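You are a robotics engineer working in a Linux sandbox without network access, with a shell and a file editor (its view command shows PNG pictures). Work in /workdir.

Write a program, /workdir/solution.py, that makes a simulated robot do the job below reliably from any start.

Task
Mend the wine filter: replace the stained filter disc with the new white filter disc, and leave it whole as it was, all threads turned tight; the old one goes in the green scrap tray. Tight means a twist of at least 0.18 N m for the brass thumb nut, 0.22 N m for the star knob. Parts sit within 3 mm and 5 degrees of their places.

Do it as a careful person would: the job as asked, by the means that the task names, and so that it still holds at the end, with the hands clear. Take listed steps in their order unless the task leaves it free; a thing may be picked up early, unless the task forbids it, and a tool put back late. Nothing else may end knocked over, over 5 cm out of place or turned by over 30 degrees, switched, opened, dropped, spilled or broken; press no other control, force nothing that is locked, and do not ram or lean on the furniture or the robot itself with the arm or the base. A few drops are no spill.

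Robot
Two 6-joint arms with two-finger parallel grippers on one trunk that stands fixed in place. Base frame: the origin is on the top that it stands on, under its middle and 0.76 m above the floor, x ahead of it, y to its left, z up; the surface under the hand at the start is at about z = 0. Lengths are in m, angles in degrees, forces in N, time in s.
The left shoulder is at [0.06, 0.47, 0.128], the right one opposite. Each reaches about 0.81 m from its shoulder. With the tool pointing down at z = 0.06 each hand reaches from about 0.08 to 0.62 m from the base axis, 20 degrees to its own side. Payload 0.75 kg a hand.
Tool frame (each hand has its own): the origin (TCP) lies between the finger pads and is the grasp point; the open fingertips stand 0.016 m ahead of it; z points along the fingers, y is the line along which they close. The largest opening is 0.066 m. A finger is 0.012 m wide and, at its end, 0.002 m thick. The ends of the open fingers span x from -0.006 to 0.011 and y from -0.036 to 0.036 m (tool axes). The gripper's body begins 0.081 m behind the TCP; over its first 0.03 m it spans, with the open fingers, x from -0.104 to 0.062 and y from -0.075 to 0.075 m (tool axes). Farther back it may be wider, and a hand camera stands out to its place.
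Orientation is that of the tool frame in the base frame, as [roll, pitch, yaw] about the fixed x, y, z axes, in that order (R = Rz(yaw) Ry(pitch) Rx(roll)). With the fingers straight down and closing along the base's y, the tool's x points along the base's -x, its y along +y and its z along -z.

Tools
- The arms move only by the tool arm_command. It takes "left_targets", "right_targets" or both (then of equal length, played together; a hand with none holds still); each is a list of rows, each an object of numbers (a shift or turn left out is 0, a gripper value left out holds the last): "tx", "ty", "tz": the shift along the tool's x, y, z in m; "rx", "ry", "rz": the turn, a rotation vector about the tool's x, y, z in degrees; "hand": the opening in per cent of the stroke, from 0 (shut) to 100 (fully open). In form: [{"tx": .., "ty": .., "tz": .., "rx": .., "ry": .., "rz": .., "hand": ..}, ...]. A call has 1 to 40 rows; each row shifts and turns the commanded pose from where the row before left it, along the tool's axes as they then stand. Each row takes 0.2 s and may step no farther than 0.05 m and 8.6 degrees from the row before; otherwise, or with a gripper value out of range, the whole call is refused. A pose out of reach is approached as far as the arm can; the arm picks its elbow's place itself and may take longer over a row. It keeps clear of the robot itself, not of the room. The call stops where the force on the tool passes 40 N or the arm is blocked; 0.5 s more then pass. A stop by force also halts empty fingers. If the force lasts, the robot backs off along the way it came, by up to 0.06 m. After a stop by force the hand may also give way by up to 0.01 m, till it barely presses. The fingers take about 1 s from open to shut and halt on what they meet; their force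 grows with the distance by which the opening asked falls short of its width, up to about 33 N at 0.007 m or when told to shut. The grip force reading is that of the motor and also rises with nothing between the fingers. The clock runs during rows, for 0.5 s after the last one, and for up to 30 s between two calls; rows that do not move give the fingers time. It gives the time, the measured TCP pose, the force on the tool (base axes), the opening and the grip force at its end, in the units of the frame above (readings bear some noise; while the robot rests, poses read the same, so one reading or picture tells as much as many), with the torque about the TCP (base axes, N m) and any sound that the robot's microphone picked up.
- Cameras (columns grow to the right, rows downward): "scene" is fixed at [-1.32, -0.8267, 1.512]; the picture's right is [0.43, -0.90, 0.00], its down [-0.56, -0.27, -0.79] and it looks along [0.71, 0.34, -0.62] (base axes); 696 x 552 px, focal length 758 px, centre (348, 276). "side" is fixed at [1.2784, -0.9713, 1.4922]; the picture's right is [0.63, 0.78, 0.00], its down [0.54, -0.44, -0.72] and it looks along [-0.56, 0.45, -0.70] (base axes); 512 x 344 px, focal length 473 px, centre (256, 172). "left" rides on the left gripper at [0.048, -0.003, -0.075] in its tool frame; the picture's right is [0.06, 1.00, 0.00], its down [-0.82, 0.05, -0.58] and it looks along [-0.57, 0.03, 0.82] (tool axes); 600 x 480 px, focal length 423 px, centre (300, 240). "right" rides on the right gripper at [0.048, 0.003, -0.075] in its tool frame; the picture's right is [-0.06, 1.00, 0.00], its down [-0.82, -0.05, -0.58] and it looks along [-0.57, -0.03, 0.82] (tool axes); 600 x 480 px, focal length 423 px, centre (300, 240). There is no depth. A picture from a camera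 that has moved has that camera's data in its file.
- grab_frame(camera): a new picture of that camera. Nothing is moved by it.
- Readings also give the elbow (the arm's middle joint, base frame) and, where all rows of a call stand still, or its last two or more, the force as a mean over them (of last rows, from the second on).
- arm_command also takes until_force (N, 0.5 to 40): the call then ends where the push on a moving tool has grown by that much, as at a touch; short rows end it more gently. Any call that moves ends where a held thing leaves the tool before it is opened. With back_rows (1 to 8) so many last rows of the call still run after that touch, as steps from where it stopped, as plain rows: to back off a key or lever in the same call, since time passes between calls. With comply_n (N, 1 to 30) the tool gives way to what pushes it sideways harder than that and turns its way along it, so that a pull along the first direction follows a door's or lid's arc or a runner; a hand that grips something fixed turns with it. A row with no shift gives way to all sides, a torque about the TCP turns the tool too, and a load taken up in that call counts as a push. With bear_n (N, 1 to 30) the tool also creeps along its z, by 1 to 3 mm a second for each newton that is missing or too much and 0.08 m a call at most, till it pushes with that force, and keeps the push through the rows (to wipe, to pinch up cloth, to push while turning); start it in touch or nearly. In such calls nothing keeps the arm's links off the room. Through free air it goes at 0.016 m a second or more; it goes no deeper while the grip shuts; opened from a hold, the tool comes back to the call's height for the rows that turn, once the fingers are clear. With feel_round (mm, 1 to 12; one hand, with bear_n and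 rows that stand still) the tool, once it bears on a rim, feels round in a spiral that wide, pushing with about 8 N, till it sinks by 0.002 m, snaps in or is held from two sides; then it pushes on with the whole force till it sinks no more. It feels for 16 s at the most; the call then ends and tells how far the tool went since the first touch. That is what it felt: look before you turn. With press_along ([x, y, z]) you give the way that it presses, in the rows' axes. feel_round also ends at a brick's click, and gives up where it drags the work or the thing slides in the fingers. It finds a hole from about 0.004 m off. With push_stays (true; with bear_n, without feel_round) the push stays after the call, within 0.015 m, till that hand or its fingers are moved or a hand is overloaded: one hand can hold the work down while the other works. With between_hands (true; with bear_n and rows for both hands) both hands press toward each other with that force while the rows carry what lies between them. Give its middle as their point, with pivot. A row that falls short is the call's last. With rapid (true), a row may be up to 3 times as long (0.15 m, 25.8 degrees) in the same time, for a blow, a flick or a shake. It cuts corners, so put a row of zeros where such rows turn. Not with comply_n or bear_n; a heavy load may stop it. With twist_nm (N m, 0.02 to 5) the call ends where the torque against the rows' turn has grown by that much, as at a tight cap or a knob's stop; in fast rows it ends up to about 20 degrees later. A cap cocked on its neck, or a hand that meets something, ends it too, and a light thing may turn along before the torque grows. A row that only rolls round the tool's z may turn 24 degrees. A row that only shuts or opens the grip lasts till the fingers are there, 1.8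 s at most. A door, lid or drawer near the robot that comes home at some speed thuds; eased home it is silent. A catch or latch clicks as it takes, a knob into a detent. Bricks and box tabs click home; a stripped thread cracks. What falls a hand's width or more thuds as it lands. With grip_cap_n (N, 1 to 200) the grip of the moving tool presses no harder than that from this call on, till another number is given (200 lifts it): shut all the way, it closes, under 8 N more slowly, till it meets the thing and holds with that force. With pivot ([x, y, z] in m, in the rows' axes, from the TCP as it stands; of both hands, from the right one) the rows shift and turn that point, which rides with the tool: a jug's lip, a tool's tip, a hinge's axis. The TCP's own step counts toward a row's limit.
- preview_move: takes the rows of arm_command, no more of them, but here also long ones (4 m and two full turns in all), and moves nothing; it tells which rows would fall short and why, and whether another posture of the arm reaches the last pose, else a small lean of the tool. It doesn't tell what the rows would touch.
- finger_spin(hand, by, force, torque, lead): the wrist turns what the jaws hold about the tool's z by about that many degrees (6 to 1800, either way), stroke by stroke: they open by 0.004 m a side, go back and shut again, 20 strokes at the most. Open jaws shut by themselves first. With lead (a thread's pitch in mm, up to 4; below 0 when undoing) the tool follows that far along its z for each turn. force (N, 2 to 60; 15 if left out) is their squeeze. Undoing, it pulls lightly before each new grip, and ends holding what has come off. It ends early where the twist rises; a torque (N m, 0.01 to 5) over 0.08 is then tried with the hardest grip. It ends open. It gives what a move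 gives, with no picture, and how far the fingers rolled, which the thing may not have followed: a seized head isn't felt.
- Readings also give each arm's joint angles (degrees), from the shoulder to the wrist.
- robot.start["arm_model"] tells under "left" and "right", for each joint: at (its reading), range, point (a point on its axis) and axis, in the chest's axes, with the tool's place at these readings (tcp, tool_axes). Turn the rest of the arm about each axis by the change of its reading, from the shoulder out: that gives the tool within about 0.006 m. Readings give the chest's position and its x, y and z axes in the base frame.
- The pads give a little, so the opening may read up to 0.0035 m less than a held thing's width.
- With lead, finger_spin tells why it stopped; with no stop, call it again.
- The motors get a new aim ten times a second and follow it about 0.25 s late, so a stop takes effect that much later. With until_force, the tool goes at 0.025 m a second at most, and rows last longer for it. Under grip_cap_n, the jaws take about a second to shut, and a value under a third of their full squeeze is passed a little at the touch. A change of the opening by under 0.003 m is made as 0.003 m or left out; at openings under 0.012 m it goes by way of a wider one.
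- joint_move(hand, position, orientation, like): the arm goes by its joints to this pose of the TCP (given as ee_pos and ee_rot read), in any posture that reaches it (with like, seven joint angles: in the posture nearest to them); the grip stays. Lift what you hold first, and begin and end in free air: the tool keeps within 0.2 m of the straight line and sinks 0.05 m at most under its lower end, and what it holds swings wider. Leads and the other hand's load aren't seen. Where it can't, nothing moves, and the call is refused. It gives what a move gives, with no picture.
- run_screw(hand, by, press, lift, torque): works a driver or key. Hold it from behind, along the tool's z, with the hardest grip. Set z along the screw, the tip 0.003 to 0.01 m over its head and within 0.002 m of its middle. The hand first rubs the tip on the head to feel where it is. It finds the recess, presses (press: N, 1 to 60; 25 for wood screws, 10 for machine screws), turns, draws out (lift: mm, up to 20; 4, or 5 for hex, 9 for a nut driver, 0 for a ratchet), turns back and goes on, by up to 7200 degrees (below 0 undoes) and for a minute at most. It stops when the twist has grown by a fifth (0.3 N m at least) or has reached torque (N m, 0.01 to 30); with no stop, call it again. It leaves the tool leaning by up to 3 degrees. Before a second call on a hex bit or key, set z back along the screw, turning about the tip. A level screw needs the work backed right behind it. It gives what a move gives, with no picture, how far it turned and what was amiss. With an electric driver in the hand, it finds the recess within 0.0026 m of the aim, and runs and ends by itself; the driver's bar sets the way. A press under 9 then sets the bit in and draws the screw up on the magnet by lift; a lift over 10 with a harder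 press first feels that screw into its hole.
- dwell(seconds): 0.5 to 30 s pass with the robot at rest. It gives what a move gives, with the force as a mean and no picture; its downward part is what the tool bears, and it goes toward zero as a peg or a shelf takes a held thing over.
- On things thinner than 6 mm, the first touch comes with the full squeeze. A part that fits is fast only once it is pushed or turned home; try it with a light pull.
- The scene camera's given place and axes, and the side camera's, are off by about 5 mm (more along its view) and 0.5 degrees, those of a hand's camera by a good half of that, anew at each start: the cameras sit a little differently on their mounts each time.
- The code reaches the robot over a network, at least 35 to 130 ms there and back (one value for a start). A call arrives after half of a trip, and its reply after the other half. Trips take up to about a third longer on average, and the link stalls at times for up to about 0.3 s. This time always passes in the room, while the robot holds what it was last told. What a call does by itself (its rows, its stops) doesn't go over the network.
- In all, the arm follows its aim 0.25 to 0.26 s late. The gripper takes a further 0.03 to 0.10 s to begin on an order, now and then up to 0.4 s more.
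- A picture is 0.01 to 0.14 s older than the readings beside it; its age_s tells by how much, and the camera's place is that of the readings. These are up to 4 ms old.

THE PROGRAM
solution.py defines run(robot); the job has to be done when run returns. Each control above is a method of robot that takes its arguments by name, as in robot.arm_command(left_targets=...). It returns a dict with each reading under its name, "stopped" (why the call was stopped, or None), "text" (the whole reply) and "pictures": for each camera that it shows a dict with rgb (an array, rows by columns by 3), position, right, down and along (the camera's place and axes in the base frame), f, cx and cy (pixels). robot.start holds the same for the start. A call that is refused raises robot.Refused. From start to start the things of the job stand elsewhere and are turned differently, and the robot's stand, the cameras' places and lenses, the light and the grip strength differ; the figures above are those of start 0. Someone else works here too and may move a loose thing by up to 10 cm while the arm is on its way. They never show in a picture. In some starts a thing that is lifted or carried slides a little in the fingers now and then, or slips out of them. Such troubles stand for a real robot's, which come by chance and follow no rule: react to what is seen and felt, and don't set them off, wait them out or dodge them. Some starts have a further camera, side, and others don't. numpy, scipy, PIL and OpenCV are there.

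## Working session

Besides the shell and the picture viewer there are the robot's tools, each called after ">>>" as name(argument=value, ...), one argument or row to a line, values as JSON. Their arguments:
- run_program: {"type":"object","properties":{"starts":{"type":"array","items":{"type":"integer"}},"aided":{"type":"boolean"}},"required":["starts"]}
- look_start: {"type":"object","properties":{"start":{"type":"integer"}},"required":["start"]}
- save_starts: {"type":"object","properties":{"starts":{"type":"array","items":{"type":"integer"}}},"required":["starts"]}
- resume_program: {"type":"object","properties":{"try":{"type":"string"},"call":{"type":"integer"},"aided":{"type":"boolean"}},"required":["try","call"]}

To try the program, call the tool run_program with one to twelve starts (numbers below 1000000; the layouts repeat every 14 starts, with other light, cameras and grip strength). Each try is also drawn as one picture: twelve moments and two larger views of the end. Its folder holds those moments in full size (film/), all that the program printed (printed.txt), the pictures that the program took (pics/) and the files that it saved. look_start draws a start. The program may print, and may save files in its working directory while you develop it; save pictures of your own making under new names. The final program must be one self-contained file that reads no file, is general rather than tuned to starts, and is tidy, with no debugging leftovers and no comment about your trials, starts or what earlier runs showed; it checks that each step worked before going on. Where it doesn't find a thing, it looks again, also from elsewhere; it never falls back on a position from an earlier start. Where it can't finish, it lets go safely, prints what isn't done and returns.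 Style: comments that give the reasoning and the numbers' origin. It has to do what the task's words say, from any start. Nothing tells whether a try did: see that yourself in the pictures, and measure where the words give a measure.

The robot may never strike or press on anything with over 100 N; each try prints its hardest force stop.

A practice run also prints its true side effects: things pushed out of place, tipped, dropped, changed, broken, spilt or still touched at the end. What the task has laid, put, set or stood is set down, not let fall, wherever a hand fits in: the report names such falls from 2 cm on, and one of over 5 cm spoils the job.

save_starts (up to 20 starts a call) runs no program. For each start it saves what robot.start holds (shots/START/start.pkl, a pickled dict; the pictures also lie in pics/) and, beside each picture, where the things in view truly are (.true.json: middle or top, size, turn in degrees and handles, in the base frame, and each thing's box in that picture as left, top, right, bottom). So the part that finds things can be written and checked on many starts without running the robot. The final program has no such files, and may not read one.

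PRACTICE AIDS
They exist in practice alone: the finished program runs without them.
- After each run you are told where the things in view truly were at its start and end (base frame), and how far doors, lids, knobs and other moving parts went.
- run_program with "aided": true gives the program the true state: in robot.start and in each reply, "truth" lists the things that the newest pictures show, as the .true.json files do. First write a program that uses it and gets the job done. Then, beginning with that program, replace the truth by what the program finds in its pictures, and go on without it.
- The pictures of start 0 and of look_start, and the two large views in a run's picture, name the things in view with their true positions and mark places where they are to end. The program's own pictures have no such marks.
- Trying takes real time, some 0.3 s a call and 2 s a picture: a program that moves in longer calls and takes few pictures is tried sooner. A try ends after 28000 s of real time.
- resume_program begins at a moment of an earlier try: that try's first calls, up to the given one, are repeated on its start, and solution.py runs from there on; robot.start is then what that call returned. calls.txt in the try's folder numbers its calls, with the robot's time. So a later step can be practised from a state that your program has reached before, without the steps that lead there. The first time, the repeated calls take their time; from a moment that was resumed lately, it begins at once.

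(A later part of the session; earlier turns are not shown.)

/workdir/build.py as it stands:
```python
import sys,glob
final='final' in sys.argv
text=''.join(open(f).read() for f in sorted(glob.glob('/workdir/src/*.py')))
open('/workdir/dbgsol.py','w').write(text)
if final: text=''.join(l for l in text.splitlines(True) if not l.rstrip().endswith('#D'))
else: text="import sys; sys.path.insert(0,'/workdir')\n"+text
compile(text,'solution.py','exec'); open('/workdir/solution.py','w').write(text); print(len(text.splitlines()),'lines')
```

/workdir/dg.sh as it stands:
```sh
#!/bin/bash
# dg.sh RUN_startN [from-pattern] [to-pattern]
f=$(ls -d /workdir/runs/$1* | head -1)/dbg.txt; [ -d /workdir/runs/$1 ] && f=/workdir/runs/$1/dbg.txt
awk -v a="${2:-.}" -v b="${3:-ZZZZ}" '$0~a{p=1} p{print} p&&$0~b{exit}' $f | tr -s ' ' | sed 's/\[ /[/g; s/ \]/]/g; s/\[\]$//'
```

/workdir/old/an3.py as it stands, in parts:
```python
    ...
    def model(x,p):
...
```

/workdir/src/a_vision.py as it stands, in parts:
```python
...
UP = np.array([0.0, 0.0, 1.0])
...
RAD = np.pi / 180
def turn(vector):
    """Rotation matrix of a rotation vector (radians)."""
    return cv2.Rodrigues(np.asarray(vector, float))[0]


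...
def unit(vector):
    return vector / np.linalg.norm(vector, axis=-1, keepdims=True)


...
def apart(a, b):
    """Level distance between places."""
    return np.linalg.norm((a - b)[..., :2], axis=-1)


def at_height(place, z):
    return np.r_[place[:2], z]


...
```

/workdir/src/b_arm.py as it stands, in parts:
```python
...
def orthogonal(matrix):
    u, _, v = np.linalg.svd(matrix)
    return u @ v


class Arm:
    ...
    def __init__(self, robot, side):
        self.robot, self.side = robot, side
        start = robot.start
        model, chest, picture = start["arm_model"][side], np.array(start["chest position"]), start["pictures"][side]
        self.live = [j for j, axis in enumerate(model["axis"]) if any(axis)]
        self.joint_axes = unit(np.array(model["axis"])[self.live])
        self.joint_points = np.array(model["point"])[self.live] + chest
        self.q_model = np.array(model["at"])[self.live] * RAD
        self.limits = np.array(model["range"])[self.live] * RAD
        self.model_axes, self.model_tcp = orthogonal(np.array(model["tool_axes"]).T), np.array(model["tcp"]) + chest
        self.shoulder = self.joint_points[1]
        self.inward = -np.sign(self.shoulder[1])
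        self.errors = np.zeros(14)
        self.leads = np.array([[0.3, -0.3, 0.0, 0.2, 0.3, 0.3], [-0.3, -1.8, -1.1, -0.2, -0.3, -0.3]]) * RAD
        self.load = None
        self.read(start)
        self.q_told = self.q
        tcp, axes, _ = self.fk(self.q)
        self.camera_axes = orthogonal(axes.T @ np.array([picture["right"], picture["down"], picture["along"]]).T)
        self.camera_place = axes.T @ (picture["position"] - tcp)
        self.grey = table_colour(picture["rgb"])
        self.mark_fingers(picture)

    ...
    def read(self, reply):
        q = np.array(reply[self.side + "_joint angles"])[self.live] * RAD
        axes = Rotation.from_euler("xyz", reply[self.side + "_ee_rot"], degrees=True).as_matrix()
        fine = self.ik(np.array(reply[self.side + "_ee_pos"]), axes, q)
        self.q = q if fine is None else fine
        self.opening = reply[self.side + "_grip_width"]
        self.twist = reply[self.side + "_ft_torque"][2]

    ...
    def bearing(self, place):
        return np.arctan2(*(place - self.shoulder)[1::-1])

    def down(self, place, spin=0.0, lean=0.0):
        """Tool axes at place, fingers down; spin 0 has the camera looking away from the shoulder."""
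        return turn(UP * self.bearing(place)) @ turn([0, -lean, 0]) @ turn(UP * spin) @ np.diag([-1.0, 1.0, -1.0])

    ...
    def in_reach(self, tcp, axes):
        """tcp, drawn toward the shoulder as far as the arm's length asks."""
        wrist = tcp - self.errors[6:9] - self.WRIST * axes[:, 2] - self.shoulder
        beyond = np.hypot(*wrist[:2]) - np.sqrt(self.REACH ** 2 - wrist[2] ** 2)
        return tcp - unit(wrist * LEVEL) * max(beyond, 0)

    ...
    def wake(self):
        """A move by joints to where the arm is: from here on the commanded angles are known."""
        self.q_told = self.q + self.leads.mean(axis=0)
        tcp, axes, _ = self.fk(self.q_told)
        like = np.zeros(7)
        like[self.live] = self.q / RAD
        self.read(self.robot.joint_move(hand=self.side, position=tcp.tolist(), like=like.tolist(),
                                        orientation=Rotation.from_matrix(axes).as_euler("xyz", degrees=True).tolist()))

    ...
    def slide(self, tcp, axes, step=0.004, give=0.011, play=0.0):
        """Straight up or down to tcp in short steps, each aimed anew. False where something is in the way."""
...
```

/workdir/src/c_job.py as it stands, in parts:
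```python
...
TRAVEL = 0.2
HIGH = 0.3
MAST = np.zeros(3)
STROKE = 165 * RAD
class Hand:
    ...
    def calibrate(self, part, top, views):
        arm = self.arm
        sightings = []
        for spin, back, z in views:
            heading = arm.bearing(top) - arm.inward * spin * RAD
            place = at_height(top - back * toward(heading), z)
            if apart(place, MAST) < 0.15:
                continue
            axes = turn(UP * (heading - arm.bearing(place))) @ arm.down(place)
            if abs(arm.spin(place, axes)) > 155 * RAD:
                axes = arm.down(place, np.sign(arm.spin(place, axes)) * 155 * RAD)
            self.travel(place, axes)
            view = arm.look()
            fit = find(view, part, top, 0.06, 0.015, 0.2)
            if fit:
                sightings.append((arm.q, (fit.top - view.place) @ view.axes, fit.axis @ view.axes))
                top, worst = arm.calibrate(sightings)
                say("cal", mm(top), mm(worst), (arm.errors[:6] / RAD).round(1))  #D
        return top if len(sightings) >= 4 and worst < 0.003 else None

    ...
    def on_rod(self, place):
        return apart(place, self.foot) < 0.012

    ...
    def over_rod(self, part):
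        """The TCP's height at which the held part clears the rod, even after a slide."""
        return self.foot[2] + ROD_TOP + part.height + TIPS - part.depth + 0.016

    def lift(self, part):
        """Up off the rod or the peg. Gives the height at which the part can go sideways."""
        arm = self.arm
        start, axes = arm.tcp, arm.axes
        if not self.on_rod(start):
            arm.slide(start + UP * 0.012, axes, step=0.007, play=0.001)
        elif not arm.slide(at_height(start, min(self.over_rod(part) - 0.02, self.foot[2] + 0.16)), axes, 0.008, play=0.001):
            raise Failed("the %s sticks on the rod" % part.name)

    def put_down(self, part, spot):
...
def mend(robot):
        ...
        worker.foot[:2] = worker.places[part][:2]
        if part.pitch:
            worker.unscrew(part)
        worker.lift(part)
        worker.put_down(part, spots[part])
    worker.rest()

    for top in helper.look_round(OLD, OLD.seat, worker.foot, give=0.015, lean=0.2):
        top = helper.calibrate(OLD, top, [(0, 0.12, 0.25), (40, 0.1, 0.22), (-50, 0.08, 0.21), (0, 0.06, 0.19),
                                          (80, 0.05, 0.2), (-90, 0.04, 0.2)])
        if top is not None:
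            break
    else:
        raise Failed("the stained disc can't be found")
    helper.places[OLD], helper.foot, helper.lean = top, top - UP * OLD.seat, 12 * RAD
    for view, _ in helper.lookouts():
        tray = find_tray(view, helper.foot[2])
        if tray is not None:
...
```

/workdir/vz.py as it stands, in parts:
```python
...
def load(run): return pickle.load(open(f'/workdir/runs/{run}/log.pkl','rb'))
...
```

```bash
cd /workdir; ./dg.sh 023_start3 'PICK star' | cut -c1-200 | head -150
```

```text
36 53 PICK star knob
37 55 roll -155 q6 -150.4 lead -0.32 [237.1 -9.4 216.5] T 0.1 0.066
38 56 l move [238.9 -10.1 214.] miss [-0.1 -0.8 -1.5] [-0.1 0.1 0.2]
39 56 # hover star knob 
39 56 find star knob [238.8 -10.8 154.3] d [-0.1 -0.7 0.3] share 0.89 [0. 0.]
40 57 l move [238.8 -10.8 189.3] miss [0.9 -0.6 -7.4] [0.9 0.2 -0.2]
41 58 nudge [238.8 -10.8 174.9] [0.8 0. -2.2] [0.2 -0. -0.2]
42 59 nudge [238.8 -10.8 165.7] [1.1 -0.9 1.] [-0. -0.1 -0.2]
43 60 nudge [238.8 -10.8 161.5] [0.4 1. -1.9] [0.2 -0. -0.3]
44 60 # seize star knob 
44 60 find star knob [239. -10.9 154.6] d [0.2 -0. 0.3] share 0.87 [-0. 0.]
45 61 nudge [239. -10.9 155.6] [1.1 -0.3 -7.9] [0.9 0.2 -0.2]
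46 62 nudge [239. -10.9 147.6] [0.8 0.3 -1.6] [0.2 -0.2 -0.2]
47 63 nudge [239. -10.9 147.6] [0.5 0.7 -1.4] [0.3 -0.1 -0.2]
47 63 ready [-0.1 -0.9 1.4]
48 65 grip 0.0384 [238.7 -10.6 146.3]
50 70 roll 317 q6 164.4 lead 0.61 [238.8 -10.5 146.8] T -0.13 0.0384
51 71 nudge [238.8 -10.5 150.8] [0.1 -0. -3.9] [0.8 -0.2 0.3]
52 72 nudge [238.9 -10.5 150.9] [0.1 0. -4.2] [0.6 -0.3 0.4]
52 72 blocked at [239. -10.5 146.7]
55 78 roll -330 q6 -164.3 lead -0.51 [239.5 -10.8 147.4] T 0.13 0.066
56 79 nudge [239. -10.9 159.7] [-0.8 -0.3 5.2] [-0.7 -0.2 -0.2]
57 79 # seize star knob knob (245, -7, 141) t0 y-134.0
57 79 find star knob [239.1 -10.9 156.] d [0.1 -0. 0.3] share 0.79 [0. 0.]
58 80 nudge [239.1 -10.9 160.9] [-0.4 -1.1 3.8] [-0.4 -0.2 -0.2]
59 81 nudge [239.1 -10.9 160.7] [-1.7 2.4 -2.8] [0.6 0.2 -0.3]
60 82 nudge [239.1 -10.9 154.] [-0.4 -0.7 -0.3] [-0.2 0. -0.2]
61 83 nudge [239.1 -10.9 149.6] [0.4 -1.1 0.6] [-0.4 -0.1 -0.2]
62 84 nudge [239.1 -10.9 149.] [0.5 0.2 0.2] [-0.1 0.1 -0.2]
62 84 ready [0.1 -0.5 -0.2]
63 86 grip 0.0384 [238.7 -10.5 149.3]
65 91 roll 330 q6 164.4 lead 0.57 [238.9 -10.3 150.2] T -0.14 0.0384
66 92 nudge [238.9 -10.3 154.2] [0.1 -0. -3.9] [0. 0. 0.3]
67 93 nudge [239. -10.3 154.3] [-0.1 0.1 -3.8] [0.3 0. 0.3]
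67 93 blocked at [238.9 -10.2 150.5]
70 100 roll -330 q6 -164.5 lead -0.33 [239. -10.8 150.6] T 0.12 0.066
71 101 nudge [239.1 -10.9 161.2] [0. -0.1 0.1] [-0.3 -0.1 -0.2]
72 101 # seize star knob knob (245, -7, 142) t0 y-164.0
72 101 find star knob [239. -11. 157.] d [-0. -0.1 -0.2] share 0.87 [-0. 0.]
73 102 nudge [239. -11. 157.3] [0.8 -0.5 -1.1] [0. 0. -0.2]
74 103 nudge [239. -11. 152.3] [0.1 0.4 -0.5] [0.3 0.1 -0.2]
75 104 nudge [239. -11. 150.] [0.3 0.8 -0.8] [0.1 -0.1 -0.2]
75 104 ready [-0.5 -0.7 0.8]
76 105 grip 0.0385 [238.9 -10.2 149.1]
78 110 roll 330 q6 164.2 lead 0.79 [239.1 -10.2 149.5] T -0.12 0.0384
79 112 nudge [239.1 -10.2 153.5] [0. -0. -3.9] [0.8 -0.1 0.2]
80 112 nudge [239.1 -10.2 153.6] [0. 0. -3.9] [0.8 -0.1 0.3]
80 112 blocked at [239.1 -10.2 149.7]
83 119 roll -330 q6 -164.8 lead -0.01 [238.8 -10.9 151.1] T 0.1 0.066
84 120 nudge [239. -11. 162.1] [2.6 1.6 2.] [0. -0.5 0.1]
85 120 # seize star knob knob (245, -7, 143) t0 y165.0
85 120 find star knob [239.1 -10.8 158.3] d [0. 0.2 0.2] share 0.78 [0. -0.]
86 121 nudge [239.1 -10.8 160.1] [0.9 0.7 -2.4] [-0.1 -0. 0.1]
87 122 nudge [239.1 -10.8 153.7] [0.2 0. 0.3] [-0.1 -0.1 -0.]
88 123 nudge [239.1 -10.8 151.3] [-0.5 -0.7 0.8] [-0.1 -0.1 -0.1]
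88 123 ready [0.3 0.8 -0.8]
89 124 grip 0.0385 [238.4 -9.8 149.3]
91 130 roll 330 q6 164.4 lead 0.68 [239. -9.8 150.2] T -0.16 0.0385
92 131 nudge [239. -9.8 154.2] [0. 0.1 -3.8] [0.2 0. 0.]
93 132 nudge [239. -9.7 154.4] [0. 0.5 -4.] [0.4 0. 0.2]
93 132 blocked at [239. -9.2 150.4]
96 138 roll -330 q6 -164.6 lead -0.16 [239.4 -10.3 153.5] T 0.1 0.0655
97 139 nudge [239.1 -10.8 163.5] [0.1 1.1 1.2] [0.3 0.1 0.]
98 139 # seize star knob nut (245, -7, 97) t0 y-89.0; knob (245, -7, 144) t0 y135.0; stained (245, -7, 76) t0 y-89.0
98 139 find star knob [239.4 -10.6 159.3] d [0.3 0.2 -0.2] share 0.86 [-0. 0.]
99 140 nudge [239.4 -10.6 160.6] [0.4 -1.1 0.6] [-0.1 -0.1 -0.]
100 141 nudge [239.4 -10.6 157.3] [-0. -0.8 0.1] [-0.1 -0.1 -0.]
101 142 nudge [239.4 -10.6 153.4] [0.4 -0.8 3.8] [-0.3 -0. -0.2]
102 143 nudge [239.4 -10.6 153.1] [0.6 0.1 0.7] [-0.1 -0. -0.2]
103 144 nudge [239.4 -10.6 152.3] [0.4 0.2 0.3] [0. 0. -0.3]
103 144 ready [0.1 -0.4 -0.3]
104 146 grip 0.0385 [239.5 -10.6 152.7]
106 151 roll 330 q6 164.4 lead 0.78 [239.2 -10.7 153.3] T -0.1 0.0385
107 152 nudge [239.2 -10.7 157.3] [0.1 -0.1 -4.] [0.5 -0.2 0.3]
108 153 nudge [239.3 -10.8 157.3] [-0.1 0. -3.9] [0.5 -0.2 0.3]
108 153 blocked at [239.2 -10.8 153.4]
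111 159 roll -330 q6 -164.5 lead -0.27 [239. -11.1 152.8] T 0.12 0.066
112 160 nudge [239.4 -10.6 164.4] [1.8 0.4 0.5] [0.2 -0.3 -0.2]
113 160 # seize star knob knob (245, -7, 145) t0 y105.0; stained (245, -7, 76) t0 y-90.0
113 160 find star knob [239.4 -10.4 160.5] d [-0. 0.2 0.1] share 0.85 [-0. 0.]
114 161 nudge [239.4 -10.4 160.9] [-0.3 -0.7 -2.4] [-0.1 -0.3 -0.5]
115 162 nudge [239.4 -10.4 154.5] [-0.4 0.1 1.5] [0.1 -0.2 -0.5]
116 163 nudge [239.4 -10.4 153.5] [-0.5 0.7 -3.2] [0.2 -0.2 -0.5]
117 164 nudge [239.4 -10.4 153.5] [-0.4 1.2 -1.8] [0.6 -0. -0.5]
118 165 nudge [239.4 -10.4 153.5] [0.6 -1. 1.6] [-0.3 -0.5 -0.5]
119 166 nudge [239.4 -10.4 153.5] [-1. 1.7 -2.5] [1. 0.1 -0.5]
120 167 nudge [239.4 -10.4 153.5] [-0.3 0.7 -2.3] [0.5 -0.1 -0.5]
121 168 nudge [239.4 -10.4 153.5] [0.5 -1.4 1.1] [-0.3 -0.4 -0.5]
122 169 nudge [239.4 -10.4 153.5] [0.3 -1.3 0.9] [-0.3 -0.3 -0.5]
123 170 nudge [239.4 -10.4 153.5] [0.3 -0.1 -1.6] [0. -0.3 -0.4]
124 171 nudge [239.4 -10.4 153.5] [-0.4 0.6 0.5] [0.3 -0.1 -0.5]
124 171 UNSETTLED [-0.4 0.6 0.5]
124 171 ready [-0.7 -0. -0.5]
125 172 grip 0.0385 [239.9 -10.9 154.1]
127 178 roll 330 q6 164.4 lead 0.81 [239.4 -11.2 154.5] T -0.2 0.0385
128 179 nudge [239.4 -11.2 158.5] [0. 0.1 -3.9] [0.5 -0.3 0.3]
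129 180 nudge [239.4 -11.1 158.7] [0.1 0. -3.8] [0.3 -0.1 0.4]
129 180 blocked at [239.5 -11.1 154.8]
132 186 roll -330 q6 -164.5 lead -0.21 [239.8 -11.8 157.4] T 0.12 0.066
133 187 nudge [239.4 -10.4 165.6] [-0.6 0.9 -0.4] [0.1 -0.2 -0.3]
134 187 # seize star knob knob (245, -7, 146) t0 y74.0; stained (245, -7, 76) t0 y-89.0
134 187 find star knob [239.4 -10.3 161.7] d [0.1 0.1 0.] share 0.88 [-0. 0.]
135 188 nudge [239.4 -10.3 161.2] [-0. -1.1 1.] [-0.4 -0.3 -0.3]
136 189 nudge [239.4 -10.3 158.2] [0.1 -1.3 0.7] [-0.4 -0.3 -0.3]
137 190 nudge [239.4 -10.3 154.9] [1.1 -0.5 1.3] [-0.1 -0. -0.4]
138 191 nudge [239.4 -10.3 154.7] [-0.5 0. -0.6] [0.2 0.1 -0.4]
138 191 ready [-0.3 0.4 0.6]
139 192 grip 0.0386 [238.8 -9.8 154.4]
141 198 roll 330 q6 164.8 lead 0.47 [238.6 -9.4 155.2] T -0.13 0.0385
142 199 nudge [238.6 -9.4 159.2] [0.1 0.3 1.8] [-0.2 -0.3 0.]
143 200 nudge [238.7 -9.1 163.2] [-0.3 0.6 0.2] [0.2 -0.2 0.1]
143 200 OFF after 7
144 201 nudge [238.4 -8.5 155.4] [0.8 -1.1 -0.6] [-0.3 -0.1 0.]
145 202 nudge [239.2 -9.5 151.] [-0. -0.1 3.7] [-0.4 -0.1 0.1]
146 203 nudge [239.2 -9.5 151.] [-0. -0.2 3.6] [-0.4 -0.1 0.1]
147 204 nudge [239.2 -9.5 151.] [-0. -0.1 3.6] [-0.5 -0.2 0.1]
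148 205 nudge [239.2 -9.5 151.] [0. -0.2 3.6] [-0.4 -0.1 0.1]
148 205 blocked at [239.2 -9.7 154.6]
148 205 # end white (245, -6, 48) t0 y-89.0; dome (245, -7, 78) t0 y-89.0; nut (245, -6, 97) t0 y-89.0; knob (245, -6, 147) t0 y45.0; stained (245, -6, 76) t0 y-89.0; base (245, -6, 67) t0 y-89.0
```

```bash
cd /workdir; python3 - <<'E'
import re
p='src/c_job.py'; s=open(p).read()
s=s.replace("""        start, axes = arm.tcp, arm.axes
        if not self.on_rod(start):
            arm.slide(start + UP * 0.012, axes, step=0.007, play=0.001)
        elif not arm.slide(at_height(start, min(self.over_rod(part) - 0.02, self.foot[2] + 0.16)), axes, 0.008, play=0.001):
""","""        start, axes = arm.tcp, arm.axes
        free = min(self.over_rod(part) - 0.02, self.foot[2] + 0.16)
        if not self.on_rod(start):
            arm.slide(start + UP * 0.012, axes, step=0.007, play=0.001)
        elif start[2] < free and not arm.slide(at_height(start, free), axes, 0.008, play=0.001):
""")
open(p,'w').write(s)
E
python3 build.py
```

```text
907 lines
```

>>> run_program(
  starts=[3,0],
  aided=true,
)

```text
start 3: the program ran to its end; ended at 425 s after 310 calls; force stops 0; side effects: none; picture: runs/024_start3/film.png
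truly, at the start (base frame, m): white filter disc middle [0.245, -0.007, 0.048], turned -90.0 degrees; white filter disc middle [0.27, 0.208, 0.028], turned -90.0 degrees; filter dome middle [0.245, -0.007, 0.078], turned -90.0 degrees; brass thumb nut middle [0.245, -0.007, 0.097], turned -90.0 degrees; star knob middle [0.245, -0.007, 0.14], turned -90.0 degrees; stained filter disc middle [0.245, -0.007, 0.076], turned -90.0 degrees; green scrap tray top [0.27, -0.274, 0.004], turned -91.0 degrees; wine filter base middle [0.245, -0.007, 0.067], turned -90.0 degrees; scrap tray middle [0.27, -0.274, 0.014], turned -91.0 degrees; disc board middle [0.27, 0.208, 0.015], turned -90.0 degrees; wine filter leaflet middle [0.553, -0.396, 0.133], turned -90.0 degrees; glass middle [0.584, 0.134, 0.045], turned -176.0 degrees; water carafe middle [0.61, 0.278, 0.105], turned 180.0 degrees
truly, at the end (base frame, m): white filter disc middle [0.245, -0.007, 0.048], turned -89.0 degrees; white filter disc middle [0.27, 0.208, 0.028], turned -90.0 degrees; filter dome middle [0.414, 0.073, 0.048], turned -69.0 degrees; brass thumb nut middle [0.436, 0.218, 0.008], turned 74.0 degrees; star knob middle [0.116, 0.178, 0.014], turned 28.0 degrees; stained filter disc middle [0.245, -0.007, 0.076], turned -89.0 degrees; green scrap tray top [0.27, -0.274, 0.004], turned -91.0 degrees; wine filter base middle [0.245, -0.007, 0.067], turned -89.0 degrees; scrap tray middle [0.27, -0.274, 0.014], turned -91.0 degrees; disc board middle [0.27, 0.208, 0.015], turned -90.0 degrees; orange middle [0.52, 0.463, 0.038], turned -177.0 degrees; fruit bowl middle [0.555, 0.453, 0.036], turned -180.0 degrees; apple middle [0.592, 0.454, 0.037], turned -179.0 degrees; water carafe middle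 [0.61, 0.278, 0.105], turned 180.0 degrees
Not finished: a pose is out of the right arm's reach

start 0: the program ran to its end; ended at 489 s after 330 calls; force stops 0; side effects: none; picture: runs/024_start0/film.png
truly, at the start (base frame, m): white filter disc middle [0.145, 0.043, 0.048], turned -90.0 degrees; white filter disc middle [0.17, 0.258, 0.028], turned -90.0 degrees; filter dome middle [0.145, 0.043, 0.078], turned -90.0 degrees; brass thumb nut middle [0.145, 0.043, 0.097], turned -90.0 degrees; star knob middle [0.145, 0.043, 0.14], turned -90.0 degrees; stained filter disc middle [0.145, 0.043, 0.076], turned -90.0 degrees; green scrap tray top [0.22, -0.211, 0.004], turned -92.0 degrees; wine filter leaflet middle [0.45, -0.38, 0.133], turned -88.0 degrees; glass middle [0.465, 0.227, 0.045], turned -171.0 degrees; disc board middle [0.17, 0.258, 0.015], turned -90.0 degrees; water carafe middle [0.51, 0.328, 0.105], turned 180.0 degrees; wine filter base middle [0.145, 0.043, 0.067], turned -90.0 degrees; scrap tray middle [0.22, -0.211, 0.014], turned -92.0 degrees; orange middle [0.42, 0.513, 0.038], turned -177.0 degrees; fruit bowl middle [0.455, 0.503, 0.036], turned -180.0 degrees; apple middle [0.492, 0.504, 0.037], turned -179.0 degrees
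truly, at the end (base frame, m): white filter disc middle [0.145, 0.043, 0.048], turned -90.0 degrees; white filter disc middle [0.17, 0.258, 0.028], turned -90.0 degrees; filter dome middle [0.331, 0.011, 0.048], turned -71.0 degrees; brass thumb nut middle [0.305, 0.156, 0.008], turned 56.0 degrees; star knob middle [0.018, 0.191, 0.014], turned 12.0 degrees; stained filter disc middle [0.145, 0.043, 0.076], turned -90.0 degrees; green scrap tray top [0.22, -0.211, 0.004], turned -92.0 degrees; wine filter leaflet middle [0.45, -0.38, 0.133], turned -88.0 degrees; orange middle [0.42, 0.513, 0.038], turned -177.0 degrees; fruit bowl middle [0.455, 0.503, 0.036], turned -180.0 degrees; water carafe middle [0.51, 0.328, 0.105], turned 180.0 degrees; apple middle [0.492, 0.504, 0.037], turned -179.0 degrees; disc board middle [0.17, 0.258, 0.015], turned -90.0 degrees; glass middle [0.465, 0.227, 0.045], turned -171.0 degrees
Not finished: the stained disc can't be found
```

```bash
cd /workdir; ./dg.sh 024_start3 'OFF after' | grep -v nudge | cut -c1-220 | head -150
```

```text
134 191 OFF after 7
134 191 PUT star knob [109.9 173.8 0.8]
135 194 l move [109.9 173.8 60.8] miss [0.4 -0. -0.8] [-0.5 0.2 0.1]
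136 194 # in_hand star knob knob (116, 177, 56) t1 y28.0
136 194 find star knob [110. 172.4 71.2] d [0.1 -1.8 3.8] share 0.72 [0.2 -0.9]
136 194 held star knob [1.5 -0. -11.2] slid [1.8 -0.6 -3.7] [1.4 -0.4] share 0.72 0.0368
137 196 l move [110.2 175.2 30.6] miss [-0.4 -0. 1.3] [-0.2 -0.1 0.]
142 200 blocked at [110.6 174.2 17.]
142 200 down at [0.3 -1. 0.3]
145 204 l move [110.2 172.9 87.8] miss [-1. 0.6 4.6] [-0.7 0.1 -0.2]
145 204 PICK dome
146 205 l move [109.2 173.5 200.] miss [-0.3 1.8 3.] [-0.4 -0.2 -0.2]
147 208 roll -155 q6 4.5 lead -0.15 [109. 174. 204.7] T 0.14 0.0658
148 210 l move [238.9 -11.3 186.8] miss [-1.9 -0.9 -4.7] [0.1 0.2 -0.2]
149 210 # hover dome knob (116, 178, 14) t0 y28.0
149 210 find dome [238.7 -10.7 126.8] d [-0.2 0.6 -0.] share 0.93 [0. -0.]
150 212 l move [238.7 -10.7 161.8] miss [-0.5 -1.3 -8.4] [0.5 0.3 0.]
152 212 # seize dome 
152 212 find dome [238.7 -10.7 126.6] d [0. -0. -0.2] share 0.87 [0. -0.]
157 217 ready [-0.1 0.1 1.1]
158 219 grip 0.0348 [238.3 -9.7 130.1]
164 224 PUT dome [409.3 69. 0.8]
165 229 l move [409.3 69. 141.1] miss [1. 1.9 -3.] [0.3 0.3 0.4]
166 229 # in_hand dome dome (416, 75, 86) t0 y-69.0
166 229 find dome [410.2 71. 134.8] d [0. 0.1 -0.1] share 0.98 [0.5 -0.3]
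166 229 held dome [0.1 -0. 3.3] slid [0.1 0.1 0.1] [-0.2 0.2] share 0.98 0.0348
167 230 l move [409.4 68.9 114.2] miss [0.5 -2.5 3.7] [-0.3 -0.3 -0.2]
171 234 blocked at [409. 68.2 99.6]
171 234 down at [-0.4 -0.7 -0.5]
174 237 l move [409. 68.2 156.8] miss [-0. 0.1 -0.8] [-0. -0.1 0.2]
174 237 PICK thumb nut
175 238 l move [408.9 68.3 200.] miss [-1.1 0.8 -0.3] [0. 0.1 0.]
176 240 roll -156 q6 -150.9 lead -0.42 [408.8 67.7 200.4] T 0.14 0.0658
177 243 l move [238.7 -10.7 165.8] miss [-0.3 1.2 3.6] [-0.4 -0.3 -0.4]
178 243 # hover thumb nut dome (414, 73, 48) t0 y-69.0
178 243 find thumb nut [238.6 -11.2 105.4] d [-0.1 -0.5 -0.5] share 0.70 [-0. 0.]
179 244 l move [238.6 -11.2 140.4] miss [0.2 1.3 -1.8] [-0.1 -0.1 -0.1]
182 246 # seize thumb nut 
182 246 find thumb nut [238.5 -11.3 105.] d [-0.1 -0. -0.3] share 0.81 [0. 0.]
186 250 ready [0.1 -0.1 0.1]
187 251 grip 0.0286 [238.4 -10.9 109.]
189 257 roll 316 q6 164.5 lead 0.82 [238.9 -10.5 110.3] T -0.15 0.0286
192 260 blocked at [238.8 -9.5 112.3]
195 266 roll -330 q6 -164.8 lead 0.02 [238.8 -11. 115.] T 0.1 0.0656
197 267 # seize thumb nut white (245, -7, 48) t0 y-89.0; nut (245, -7, 99) t0 y-133.0; stained (245, -7, 76) t0 y-89.0; base (245, -7, 67) t0 y-89.0
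197 267 find thumb nut [238.8 -10.5 106.5] d [0.3 0.8 -0.1] share 0.80 [-0. 0.]
201 271 ready [-0.5 0.5 -0.9]
202 272 grip 0.0286 [238.5 -10.2 112.6]
204 278 roll 330 q6 164.7 lead 0.59 [238.6 -10. 113.3] T -0.12 0.0286
206 280 blocked at [238.7 -10. 113.7]
209 286 roll -330 q6 -164.8 lead 0.05 [238.6 -9.7 113.9] T 0.13 0.0656
211 287 # seize thumb nut nut (245, -7, 101) t0 y-164.0
211 287 find thumb nut [239. -10.5 108.3] d [0.2 -0.1 0.2] share 0.78 [-0. 0.]
215 291 ready [0.1 -0.2 -1.4]
216 292 grip 0.0286 [238.7 -10.4 111.4]
218 298 roll 330 q6 164.4 lead 0.86 [238.7 -10.7 112.4] T -0.14 0.0286
220 300 blocked at [238.7 -10.7 112.6]
223 306 roll -330 q6 -164.7 lead -0.06 [238.4 -10.4 112.6] T 0.08 0.0656
225 307 # seize thumb nut nut (245, -7, 102) t0 y166.0
225 307 find thumb nut [238.9 -10.4 109.8] d [-0.1 0.1 -0.1] share 0.78 [-0. 0.]
228 310 ready [0.2 -0. -0.4]
229 311 grip 0.0286 [238.4 -10.4 112.1]
231 317 roll 330 q6 164.5 lead 0.80 [238.6 -10.1 113.1] T -0.15 0.0286
233 319 blocked at [238.7 -10.2 113.4]
236 325 roll -330 q6 -164.8 lead 0.04 [238.1 -9.7 112.2] T 0.15 0.0656
238 326 # seize thumb nut nut (245, -7, 104) t0 y136.0
238 326 find thumb nut [238.9 -10.5 111.3] d [0. -0. -0.1] share 0.73 [-0. 0.]
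241 329 ready [-0.2 -0.1 -0.5]
242 330 grip 0.0286 [238.5 -10.5 113.9]
244 336 roll 330 q6 164.6 lead 0.85 [238.9 -10.3 114.9] T -0.17 0.0286
246 338 blocked at [238.9 -10.3 115.1]
249 344 roll -330 q6 -164.7 lead -0.00 [238.3 -10.3 115.8] T 0.12 0.0656
251 345 # seize thumb nut nut (245, -7, 105) t0 y106.0
251 345 find thumb nut [238.5 -10.4 113.1] d [-0.4 0.1 0.1] share 0.81 [-0. 0.]
263 357 UNSETTLED [-0.5 1. -2.2]
263 357 ready [-1.1 -0.1 2.2]
264 358 grip 0.0288 [238.2 -9.4 114.7]
266 364 roll 330 q6 164.4 lead 0.87 [238.7 -9.2 115.8] T -0.17 0.0288
268 366 blocked at [238.8 -8.9 116.1]
271 372 roll -330 q6 -165.0 lead 0.33 [238.7 -8.9 116.2] T 0.08 0.0658
273 373 # seize thumb nut nut (245, -7, 107) t0 y76.0
273 373 find thumb nut [238.9 -10.6 114.8] d [0.4 -0.3 0.1] share 0.75 [-0. 0.]
277 377 ready [0.6 -0. 1.2]
278 378 grip 0.0286 [239. -11. 117.4]
280 384 roll 330 q6 164.3 lead 1.14 [239.2 -11.1 118.4] T -0.17 0.0286
283 387 OFF after 7
287 390 PUT thumb nut [428.6 215.5 0.8]
288 395 l move [428.6 215.5 58.6] miss [3.5 -1.3 2.1] [-0.3 -0.2 -0.4]
289 395 # in_hand thumb nut nut (438, 218, 50) t0 y74.0
289 395 find thumb nut [431.8 214.4 58.] d [0. -0.3 -1.] share 0.74 [-0.1 0.9]
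289 395 held thumb nut [-0.4 0.1 2.7] slid [0.2 0.1 1.] [-0.5 -0.4] share 0.74 0.0286
290 396 l move [428.9 215.2 32.5] miss [2. -0.1 -0.4] [-0.2 -0. -0.4]
295 400 blocked at [429.9 214.7 17.3]
295 400 down at [1. -0.5 -1.2]
298 404 l move [429.6 214.9 75.8] miss [2.6 -2.2 2.] [-0.3 -0.3 -0.]
299 406 l move [432.2 212.7 300.] miss [1.1 -0.3 2.6] [0.1 0.1 0.6]
300 408 roll -156 q6 3.7 lead 0.11 [433.4 213.4 302.] T 0.17 0.0656
301 411 l move [276.6 431.8 300.] miss [-0.6 3. 2.] [-0. -1.2 0.4]
302 415 r move [132.8 -56.4 300.] miss [0.9 -0.4 -0.2] [-0.1 0. 0.]
303 415 # lookouts nut (436, 218, 8) t0 y74.0
303 415 find stained disc [233.7 3.6 82.2] d [80. -58.2 -7.8] share 0.69 [1.4 -2.5]
304 416 r move [192.3 -109.1 250.] miss [1.6 0.4 -1.] [-0.4 -0.2 0.]
305 416 # calibrate stained disc 
305 416 find stained disc [241.1 6.3 89.5] d [7.4 2.8 7.4] share 0.62 [1.6 -3.]
305 416 cal [244.4 -3.2 83.7] 0.0 [0.9 0.5 0.1 -2.5 1.5 -0.1]
306 418 roll -50 q6 -49.9 lead -0.31 [194.3 -110.8 247.4] T -0.1 0.066
307 422 r move [156.5 -50.8 220.] miss [-0.9 2.1 -0.2] [0.3 -0.1 0.2]
308 422 # calibrate stained disc 
308 422 find stained disc [240. -7.9 83.1] d [-4.4 -4.7 -0.6] share 0.60 [0.3 0.2]
308 422 cal [237.4 0. 85.7] 0.4 [1. 0.6 -0.7 -2.9 1.8 -4.4]
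309 425 roll 102 q6 150.4 lead 0.34 [155.6 -47.1 222.4] T 0.09 0.066
309 425 # end 
```

```bash
cd /workdir; ./dg.sh 024_start0 'PUT thumb' | grep -v nudge | cut -c1-220 | head -150
```

```text
285 411 PUT thumb nut [300.1 155.3 0.3]
286 415 l move [300.1 155.3 58.1] miss [-0.3 0.4 0.2] [-0.4 0.1 0.3]
287 415 # in_hand thumb nut nut (304, 156, 50) t1 y57.0
287 415 find thumb nut [299.5 155.1 57.9] d [-0. -0.1 1.9] share 0.79 [-1.4 -1.4]
287 415 held thumb nut [0.5 0.5 0.5] slid [0.1 0. -1.9] [1.4 1.9] share 0.79 0.0286
288 416 l move [300.5 155.9 29.8] miss [-0.8 -1.1 0.8] [-0.1 -0.2 -0.2]
293 421 blocked at [300.9 155.6 16.4]
293 421 down at [0.4 -0.3 0.6]
296 425 l move [300.6 155. 75.3] miss [0.5 -1.8 1.3] [-0.1 -0.2 -0.]
297 428 l move [301. 153.2 300.] miss [0.2 -2.3 -0.4] [0.1 0. 0.3]
298 430 roll -155 q6 -3.2 lead -0.14 [301.4 150. 299.3] T 0.14 0.0656
299 433 l move [276.8 431.7 300.] miss [-3.8 0.5 1.4] [-0.1 -0.8 0.1]
300 436 r move [133. -56.5 300.] miss [-2.5 -2.3 -1.8] [-0.2 0.2 0.2]
301 436 # lookouts nut (305, 156, 8) t0 y56.0
301 436 find stained disc [142.8 53.8 89.] d [-11.1 -7.9 -1.] share 0.66 [-0.6 -1.3]
302 438 roll 57 q6 56.7 lead 0.30 [130.9 -57.4 299.1] T 0.12 0.066
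303 443 r move [195.3 -6.6 210.] miss [-0.4 3.3 -0.7] [0.1 -0.1 0.2]
304 443 # calibrate stained disc 
304 443 find stained disc [142.9 49.7 91.3] d [0.1 -4.1 2.3] share 0.70 [-0.8 -1.1]
304 443 cal [141. 46.5 90.2] 0.0 [-0.1 0.2 0.1 0.3 0.8 0.]
305 446 r move [180.5 40.4 200.] miss [2.7 -2.2 -0.9] [-0.6 0. -0.3]
306 446 # calibrate stained disc 
306 446 find stained disc [141.9 46.5 90.6] d [0.9 -0.1 0.3] share 0.77 [0.1 0.3]
306 446 cal [142.1 47.9 90.4] 0.1 [-0.1 0.2 0.2 0.4 0.5 1.]
307 448 r move [183.2 38.4 300.] miss [-13.3 -48.1 -9.9] [-1.4 0.3 0.2]
308 449 roll -71 q6 -165.1 lead -0.22 [169.1 -11.8 293.7] T -0.11 0.066
309 456 r move [103.5 -223.9 300.] miss [-1.9 -3.1 5.] [0.6 -0.2 0.]
310 456 # lookouts 
310 456 find stained disc [142.8 56.6 83.2] d [18.5 162.3 -6.8] share 0.65 [0.3 -0.2]
311 458 roll 58 q6 56.6 lead 0.11 [101.7 -228.2 304.5] T 0.07 0.066
312 463 r move [195.4 -3.7 210.] miss [-0. -2.1 0.2] [-0.3 -0.1 -0.1]
313 463 # calibrate stained disc 
313 463 find stained disc [141.9 48. 89.9] d [-0.9 -8.5 6.7] share 0.72 [0. -0.2]
313 463 cal [141.1 46.4 89.8] 0.0 [-0.1 0.2 0.1 0.2 0.8 -0.]
314 465 r move [180.6 40.2 200.] miss [0.9 0.3 0.2] [-0. -0. -0.3]
315 465 # calibrate stained disc 
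315 465 find stained disc [141.8 46.2 90.3] d [0.7 -0.2 0.5] share 0.78 [-0.1 0.5]
315 465 cal [141.7 47.7 90.] 0.1 [-0.1 0.2 0.3 0.4 0.4 0.6]
316 467 r move [181.4 40.8 300.] miss [-13.3 -47. -10.9] [-1.1 0.3 0.2]
317 469 roll -71 q6 -164.5 lead -0.54 [167.5 -6.8 292.7] T -0.11 0.066
318 476 r move [301. -126.1 300.] miss [1.8 1.7 -0.3] [0.5 -0.5 0.3]
319 476 # lookouts 
319 476 find stained disc [570.7 88.7 111.3] d [200.9 116.5 21.3] share 0.22 [-8.1 -10.]
320 478 r move [203.5 -265.3 300.] miss [-1.3 -2.5 6.1] [0.7 -0.3 -0.4]
321 478 # lookouts 
321 478 find stained disc [487.7 -50.3 120.2] d [215.4 116.7 30.2] share 0.19 [31.2 -19.6]
322 481 r move [276.6 -345.1 300.] miss [-1.6 -1.7 0.9] [0. 0. 0.2]
323 481 # lookouts 
323 481 find stained disc [521.4 -106.9 93.7] d [140.9 178.2 3.7] share 0.18 [27.8 15.7]
324 483 r move [423.8 -260.1 300.] miss [-1.5 -2.3 -3.3] [-0.1 0.2 -0.]
325 483 # lookouts 
325 483 find stained disc [576.1 -11.1 61.] d [48.3 189. -29.] share 0.18 [8.9 -5.5]
326 486 r move [309.1 -448.3 300.] miss [1. -1.4 -1.1] [0.1 0.4 0.2]
327 486 # lookouts 
327 486 find stained disc [575.2 -599.5 81.] d [146.5 -161.6 -9.] share 0.28 [11. -6.]
328 488 r move [478.5 -433.5 300.] miss [2.3 -1.5 -3.4] [-0. 0.5 0.1]
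329 488 # lookouts 
329 488 find stained disc [733.1 -415.1 112.4] d [135.1 7.9 22.4] share 0.18 [17.3 4.3]
329 488 # end 
```

View /workdir/runs/024_start0/film.png

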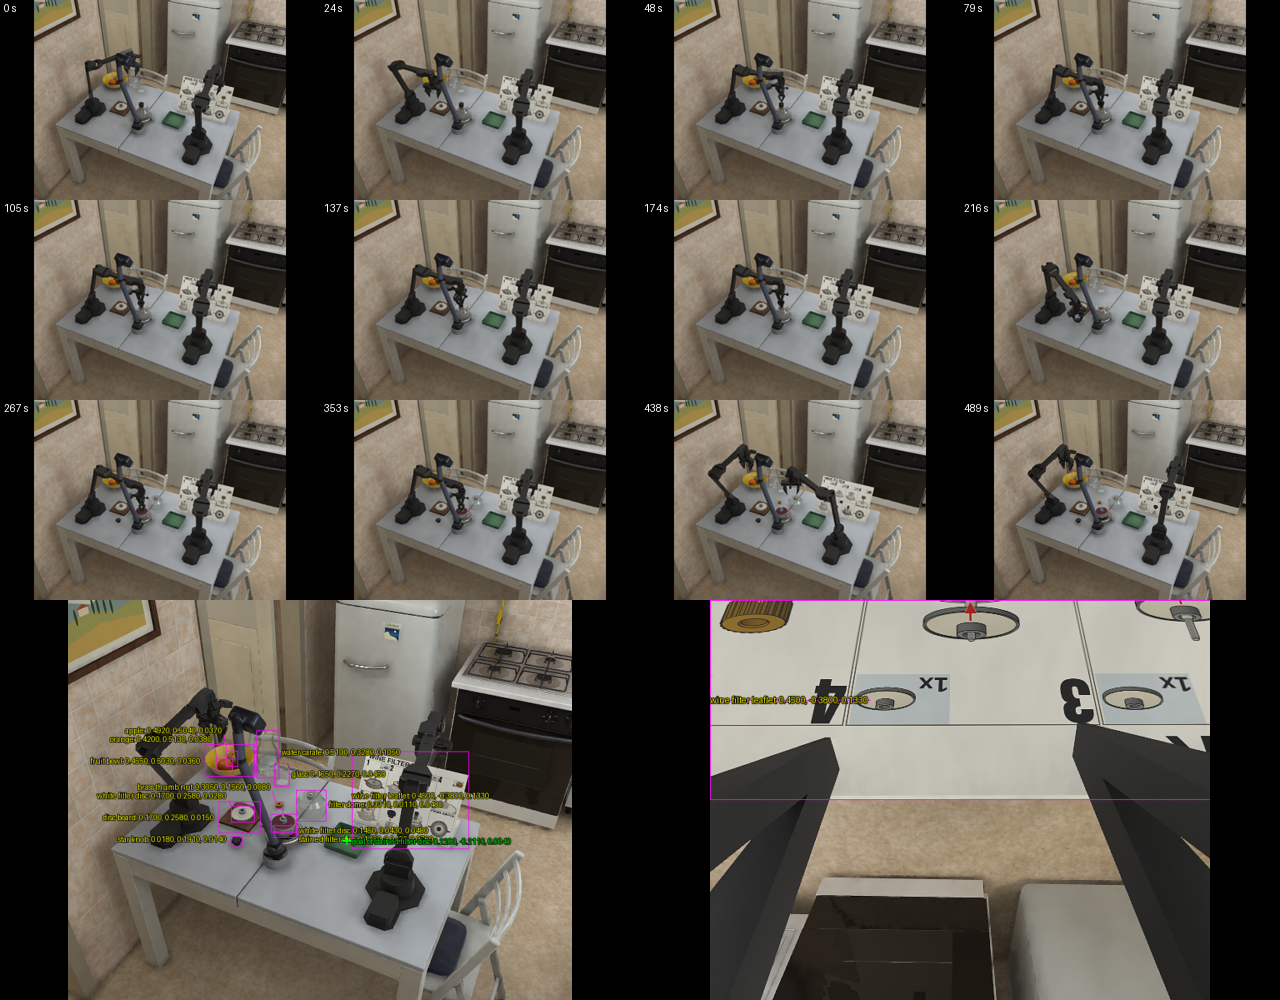

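```bash
cd /workdir; python3 - <<'E'
p='src/b_arm.py'; s=open(p).read()
s=s.replace("""        self.joint_axes = unit(np.array(model["axis"])[self.live])
        self.joint_points = np.array(model["point"])[self.live] + chest
        self.q_model = np.array(model["at"])[self.live] * RAD
        self.limits = np.array(model["range"])[self.live] * RAD
        self.model_axes, self.model_tcp = orthogonal(np.array(model["tool_axes"]).T), np.array(model["tcp"]) + chest
""","""        self.model_axes, self.model_tcp = orthogonal(np.array(model["tool_axes"]).T), np.array(model["tcp"]) + chest
        self.sense = np.r_[np.ones(5), -np.sign(model["axis"][self.live[5]] @ self.model_axes[:, 2])]
        self.joint_axes = unit(np.array(model["axis"])[self.live]) * self.sense[:, None]
        self.joint_points = np.array(model["point"])[self.live] + chest
        self.q_model = np.array(model["at"])[self.live] * self.sense * RAD
        self.limits = np.array(model["range"])[self.live] * self.sense[:, None] * RAD
""")
s=s.replace("""np.array(reply[self.side + "_joint angles"])[self.live] * RAD""","""np.array(reply[self.side + "_joint angles"])[self.live] * self.sense * RAD""")
s=s.replace("like[self.live] = self.q / RAD","like[self.live] = self.q * self.sense / RAD")
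open(p,'w').write(s)
p='src/c_job.py'; s=open(p).read()
s=s.replace("HIGH = 0.3\n","HIGH = 0.32\n")
s=s.replace("""[(0, 0.12, 0.25), (40, 0.1, 0.22), (-50, 0.08, 0.21), (0, 0.06, 0.19),
                                          (80, 0.05, 0.2), (-90, 0.04, 0.2)]""","""[(-25, 0.15, 0.27), (40, 0.1, 0.22), (0, 0.12, 0.25), (-25, 0.07, 0.19),
                                          (-55, 0.11, 0.24), (-85, 0.08, 0.21)]""")
s=s.replace("""            if apart(place, MAST) < 0.15:
                continue
            axes = turn(UP * (heading - arm.bearing(place))) @ arm.down(place)
""","""            if apart(place, MAST) < 0.15:
                continue
            place = arm.in_reach(place, arm.down(place))
            axes = turn(UP * (heading - arm.bearing(place))) @ arm.down(place)
""")
open(p,'w').write(s)
E
python3 build.py; python3 - <<'E'
import pickle,numpy as np
s=pickle.load(open('/workdir/shots/0/start.pkl','rb'))
for k in ('left','right'):
    m=s['arm_model'][k]; print(k,m['axis'],m['range'],m['tool_axes'][2])
E
grep -n "" runs/024_start0/calls.txt | sed -n '298,302p' | cut -c1-200;  grep -n "" runs/024_start3/calls.txt | sed -n '300,303p' | cut -c1-200
```

```text
909 lines
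left [[0.0, 0.0, -1.0], [0.7574, 0.653, 0.0], [0.0, 0.0, 0.0], [0.7574, 0.653, 0.0], [-0.6319, 0.733, -0.2519], [0.7575, 0.6529, -0.0004], [0.0128, -0.0142, 0.9998]] [[-175.0, 175.0], [-104.0, 70.0], [0.0, 0.0], [2.0, 178.0], [-175.0, 175.0], [-105.0, 126.0], [-175.0, 175.0]] [-0.012, 0.0142, -0.9998]
right [[0.0, 0.0, 1.0], [-0.0032, 1.0, 0.0], [0.0, 0.0, 0.0], [-0.0032, 1.0, 0.0], [0.9511, 0.0031, 0.3088], [-0.0026, 1.0, -0.002], [-0.0181, -0.002, -0.9998]] [[-175.0, 175.0], [-104.0, 70.0], [0.0, 0.0], [2.0, 178.0], [-175.0, 175.0], [-105.0, 126.0], [-175.0, 175.0]] [-0.0173, -0.002, -0.9998]
298:298 430.0 s arm_command
299:299 432.8 s arm_command
300:300 436.5 s arm_command
301:301 436.6 s grab_frame
302:302 438.3 s arm_command
300:300 408.5 s arm_command
301:301 411.1 s arm_command
302:302 414.6 s arm_command
303:303 414.7 s grab_frame
```

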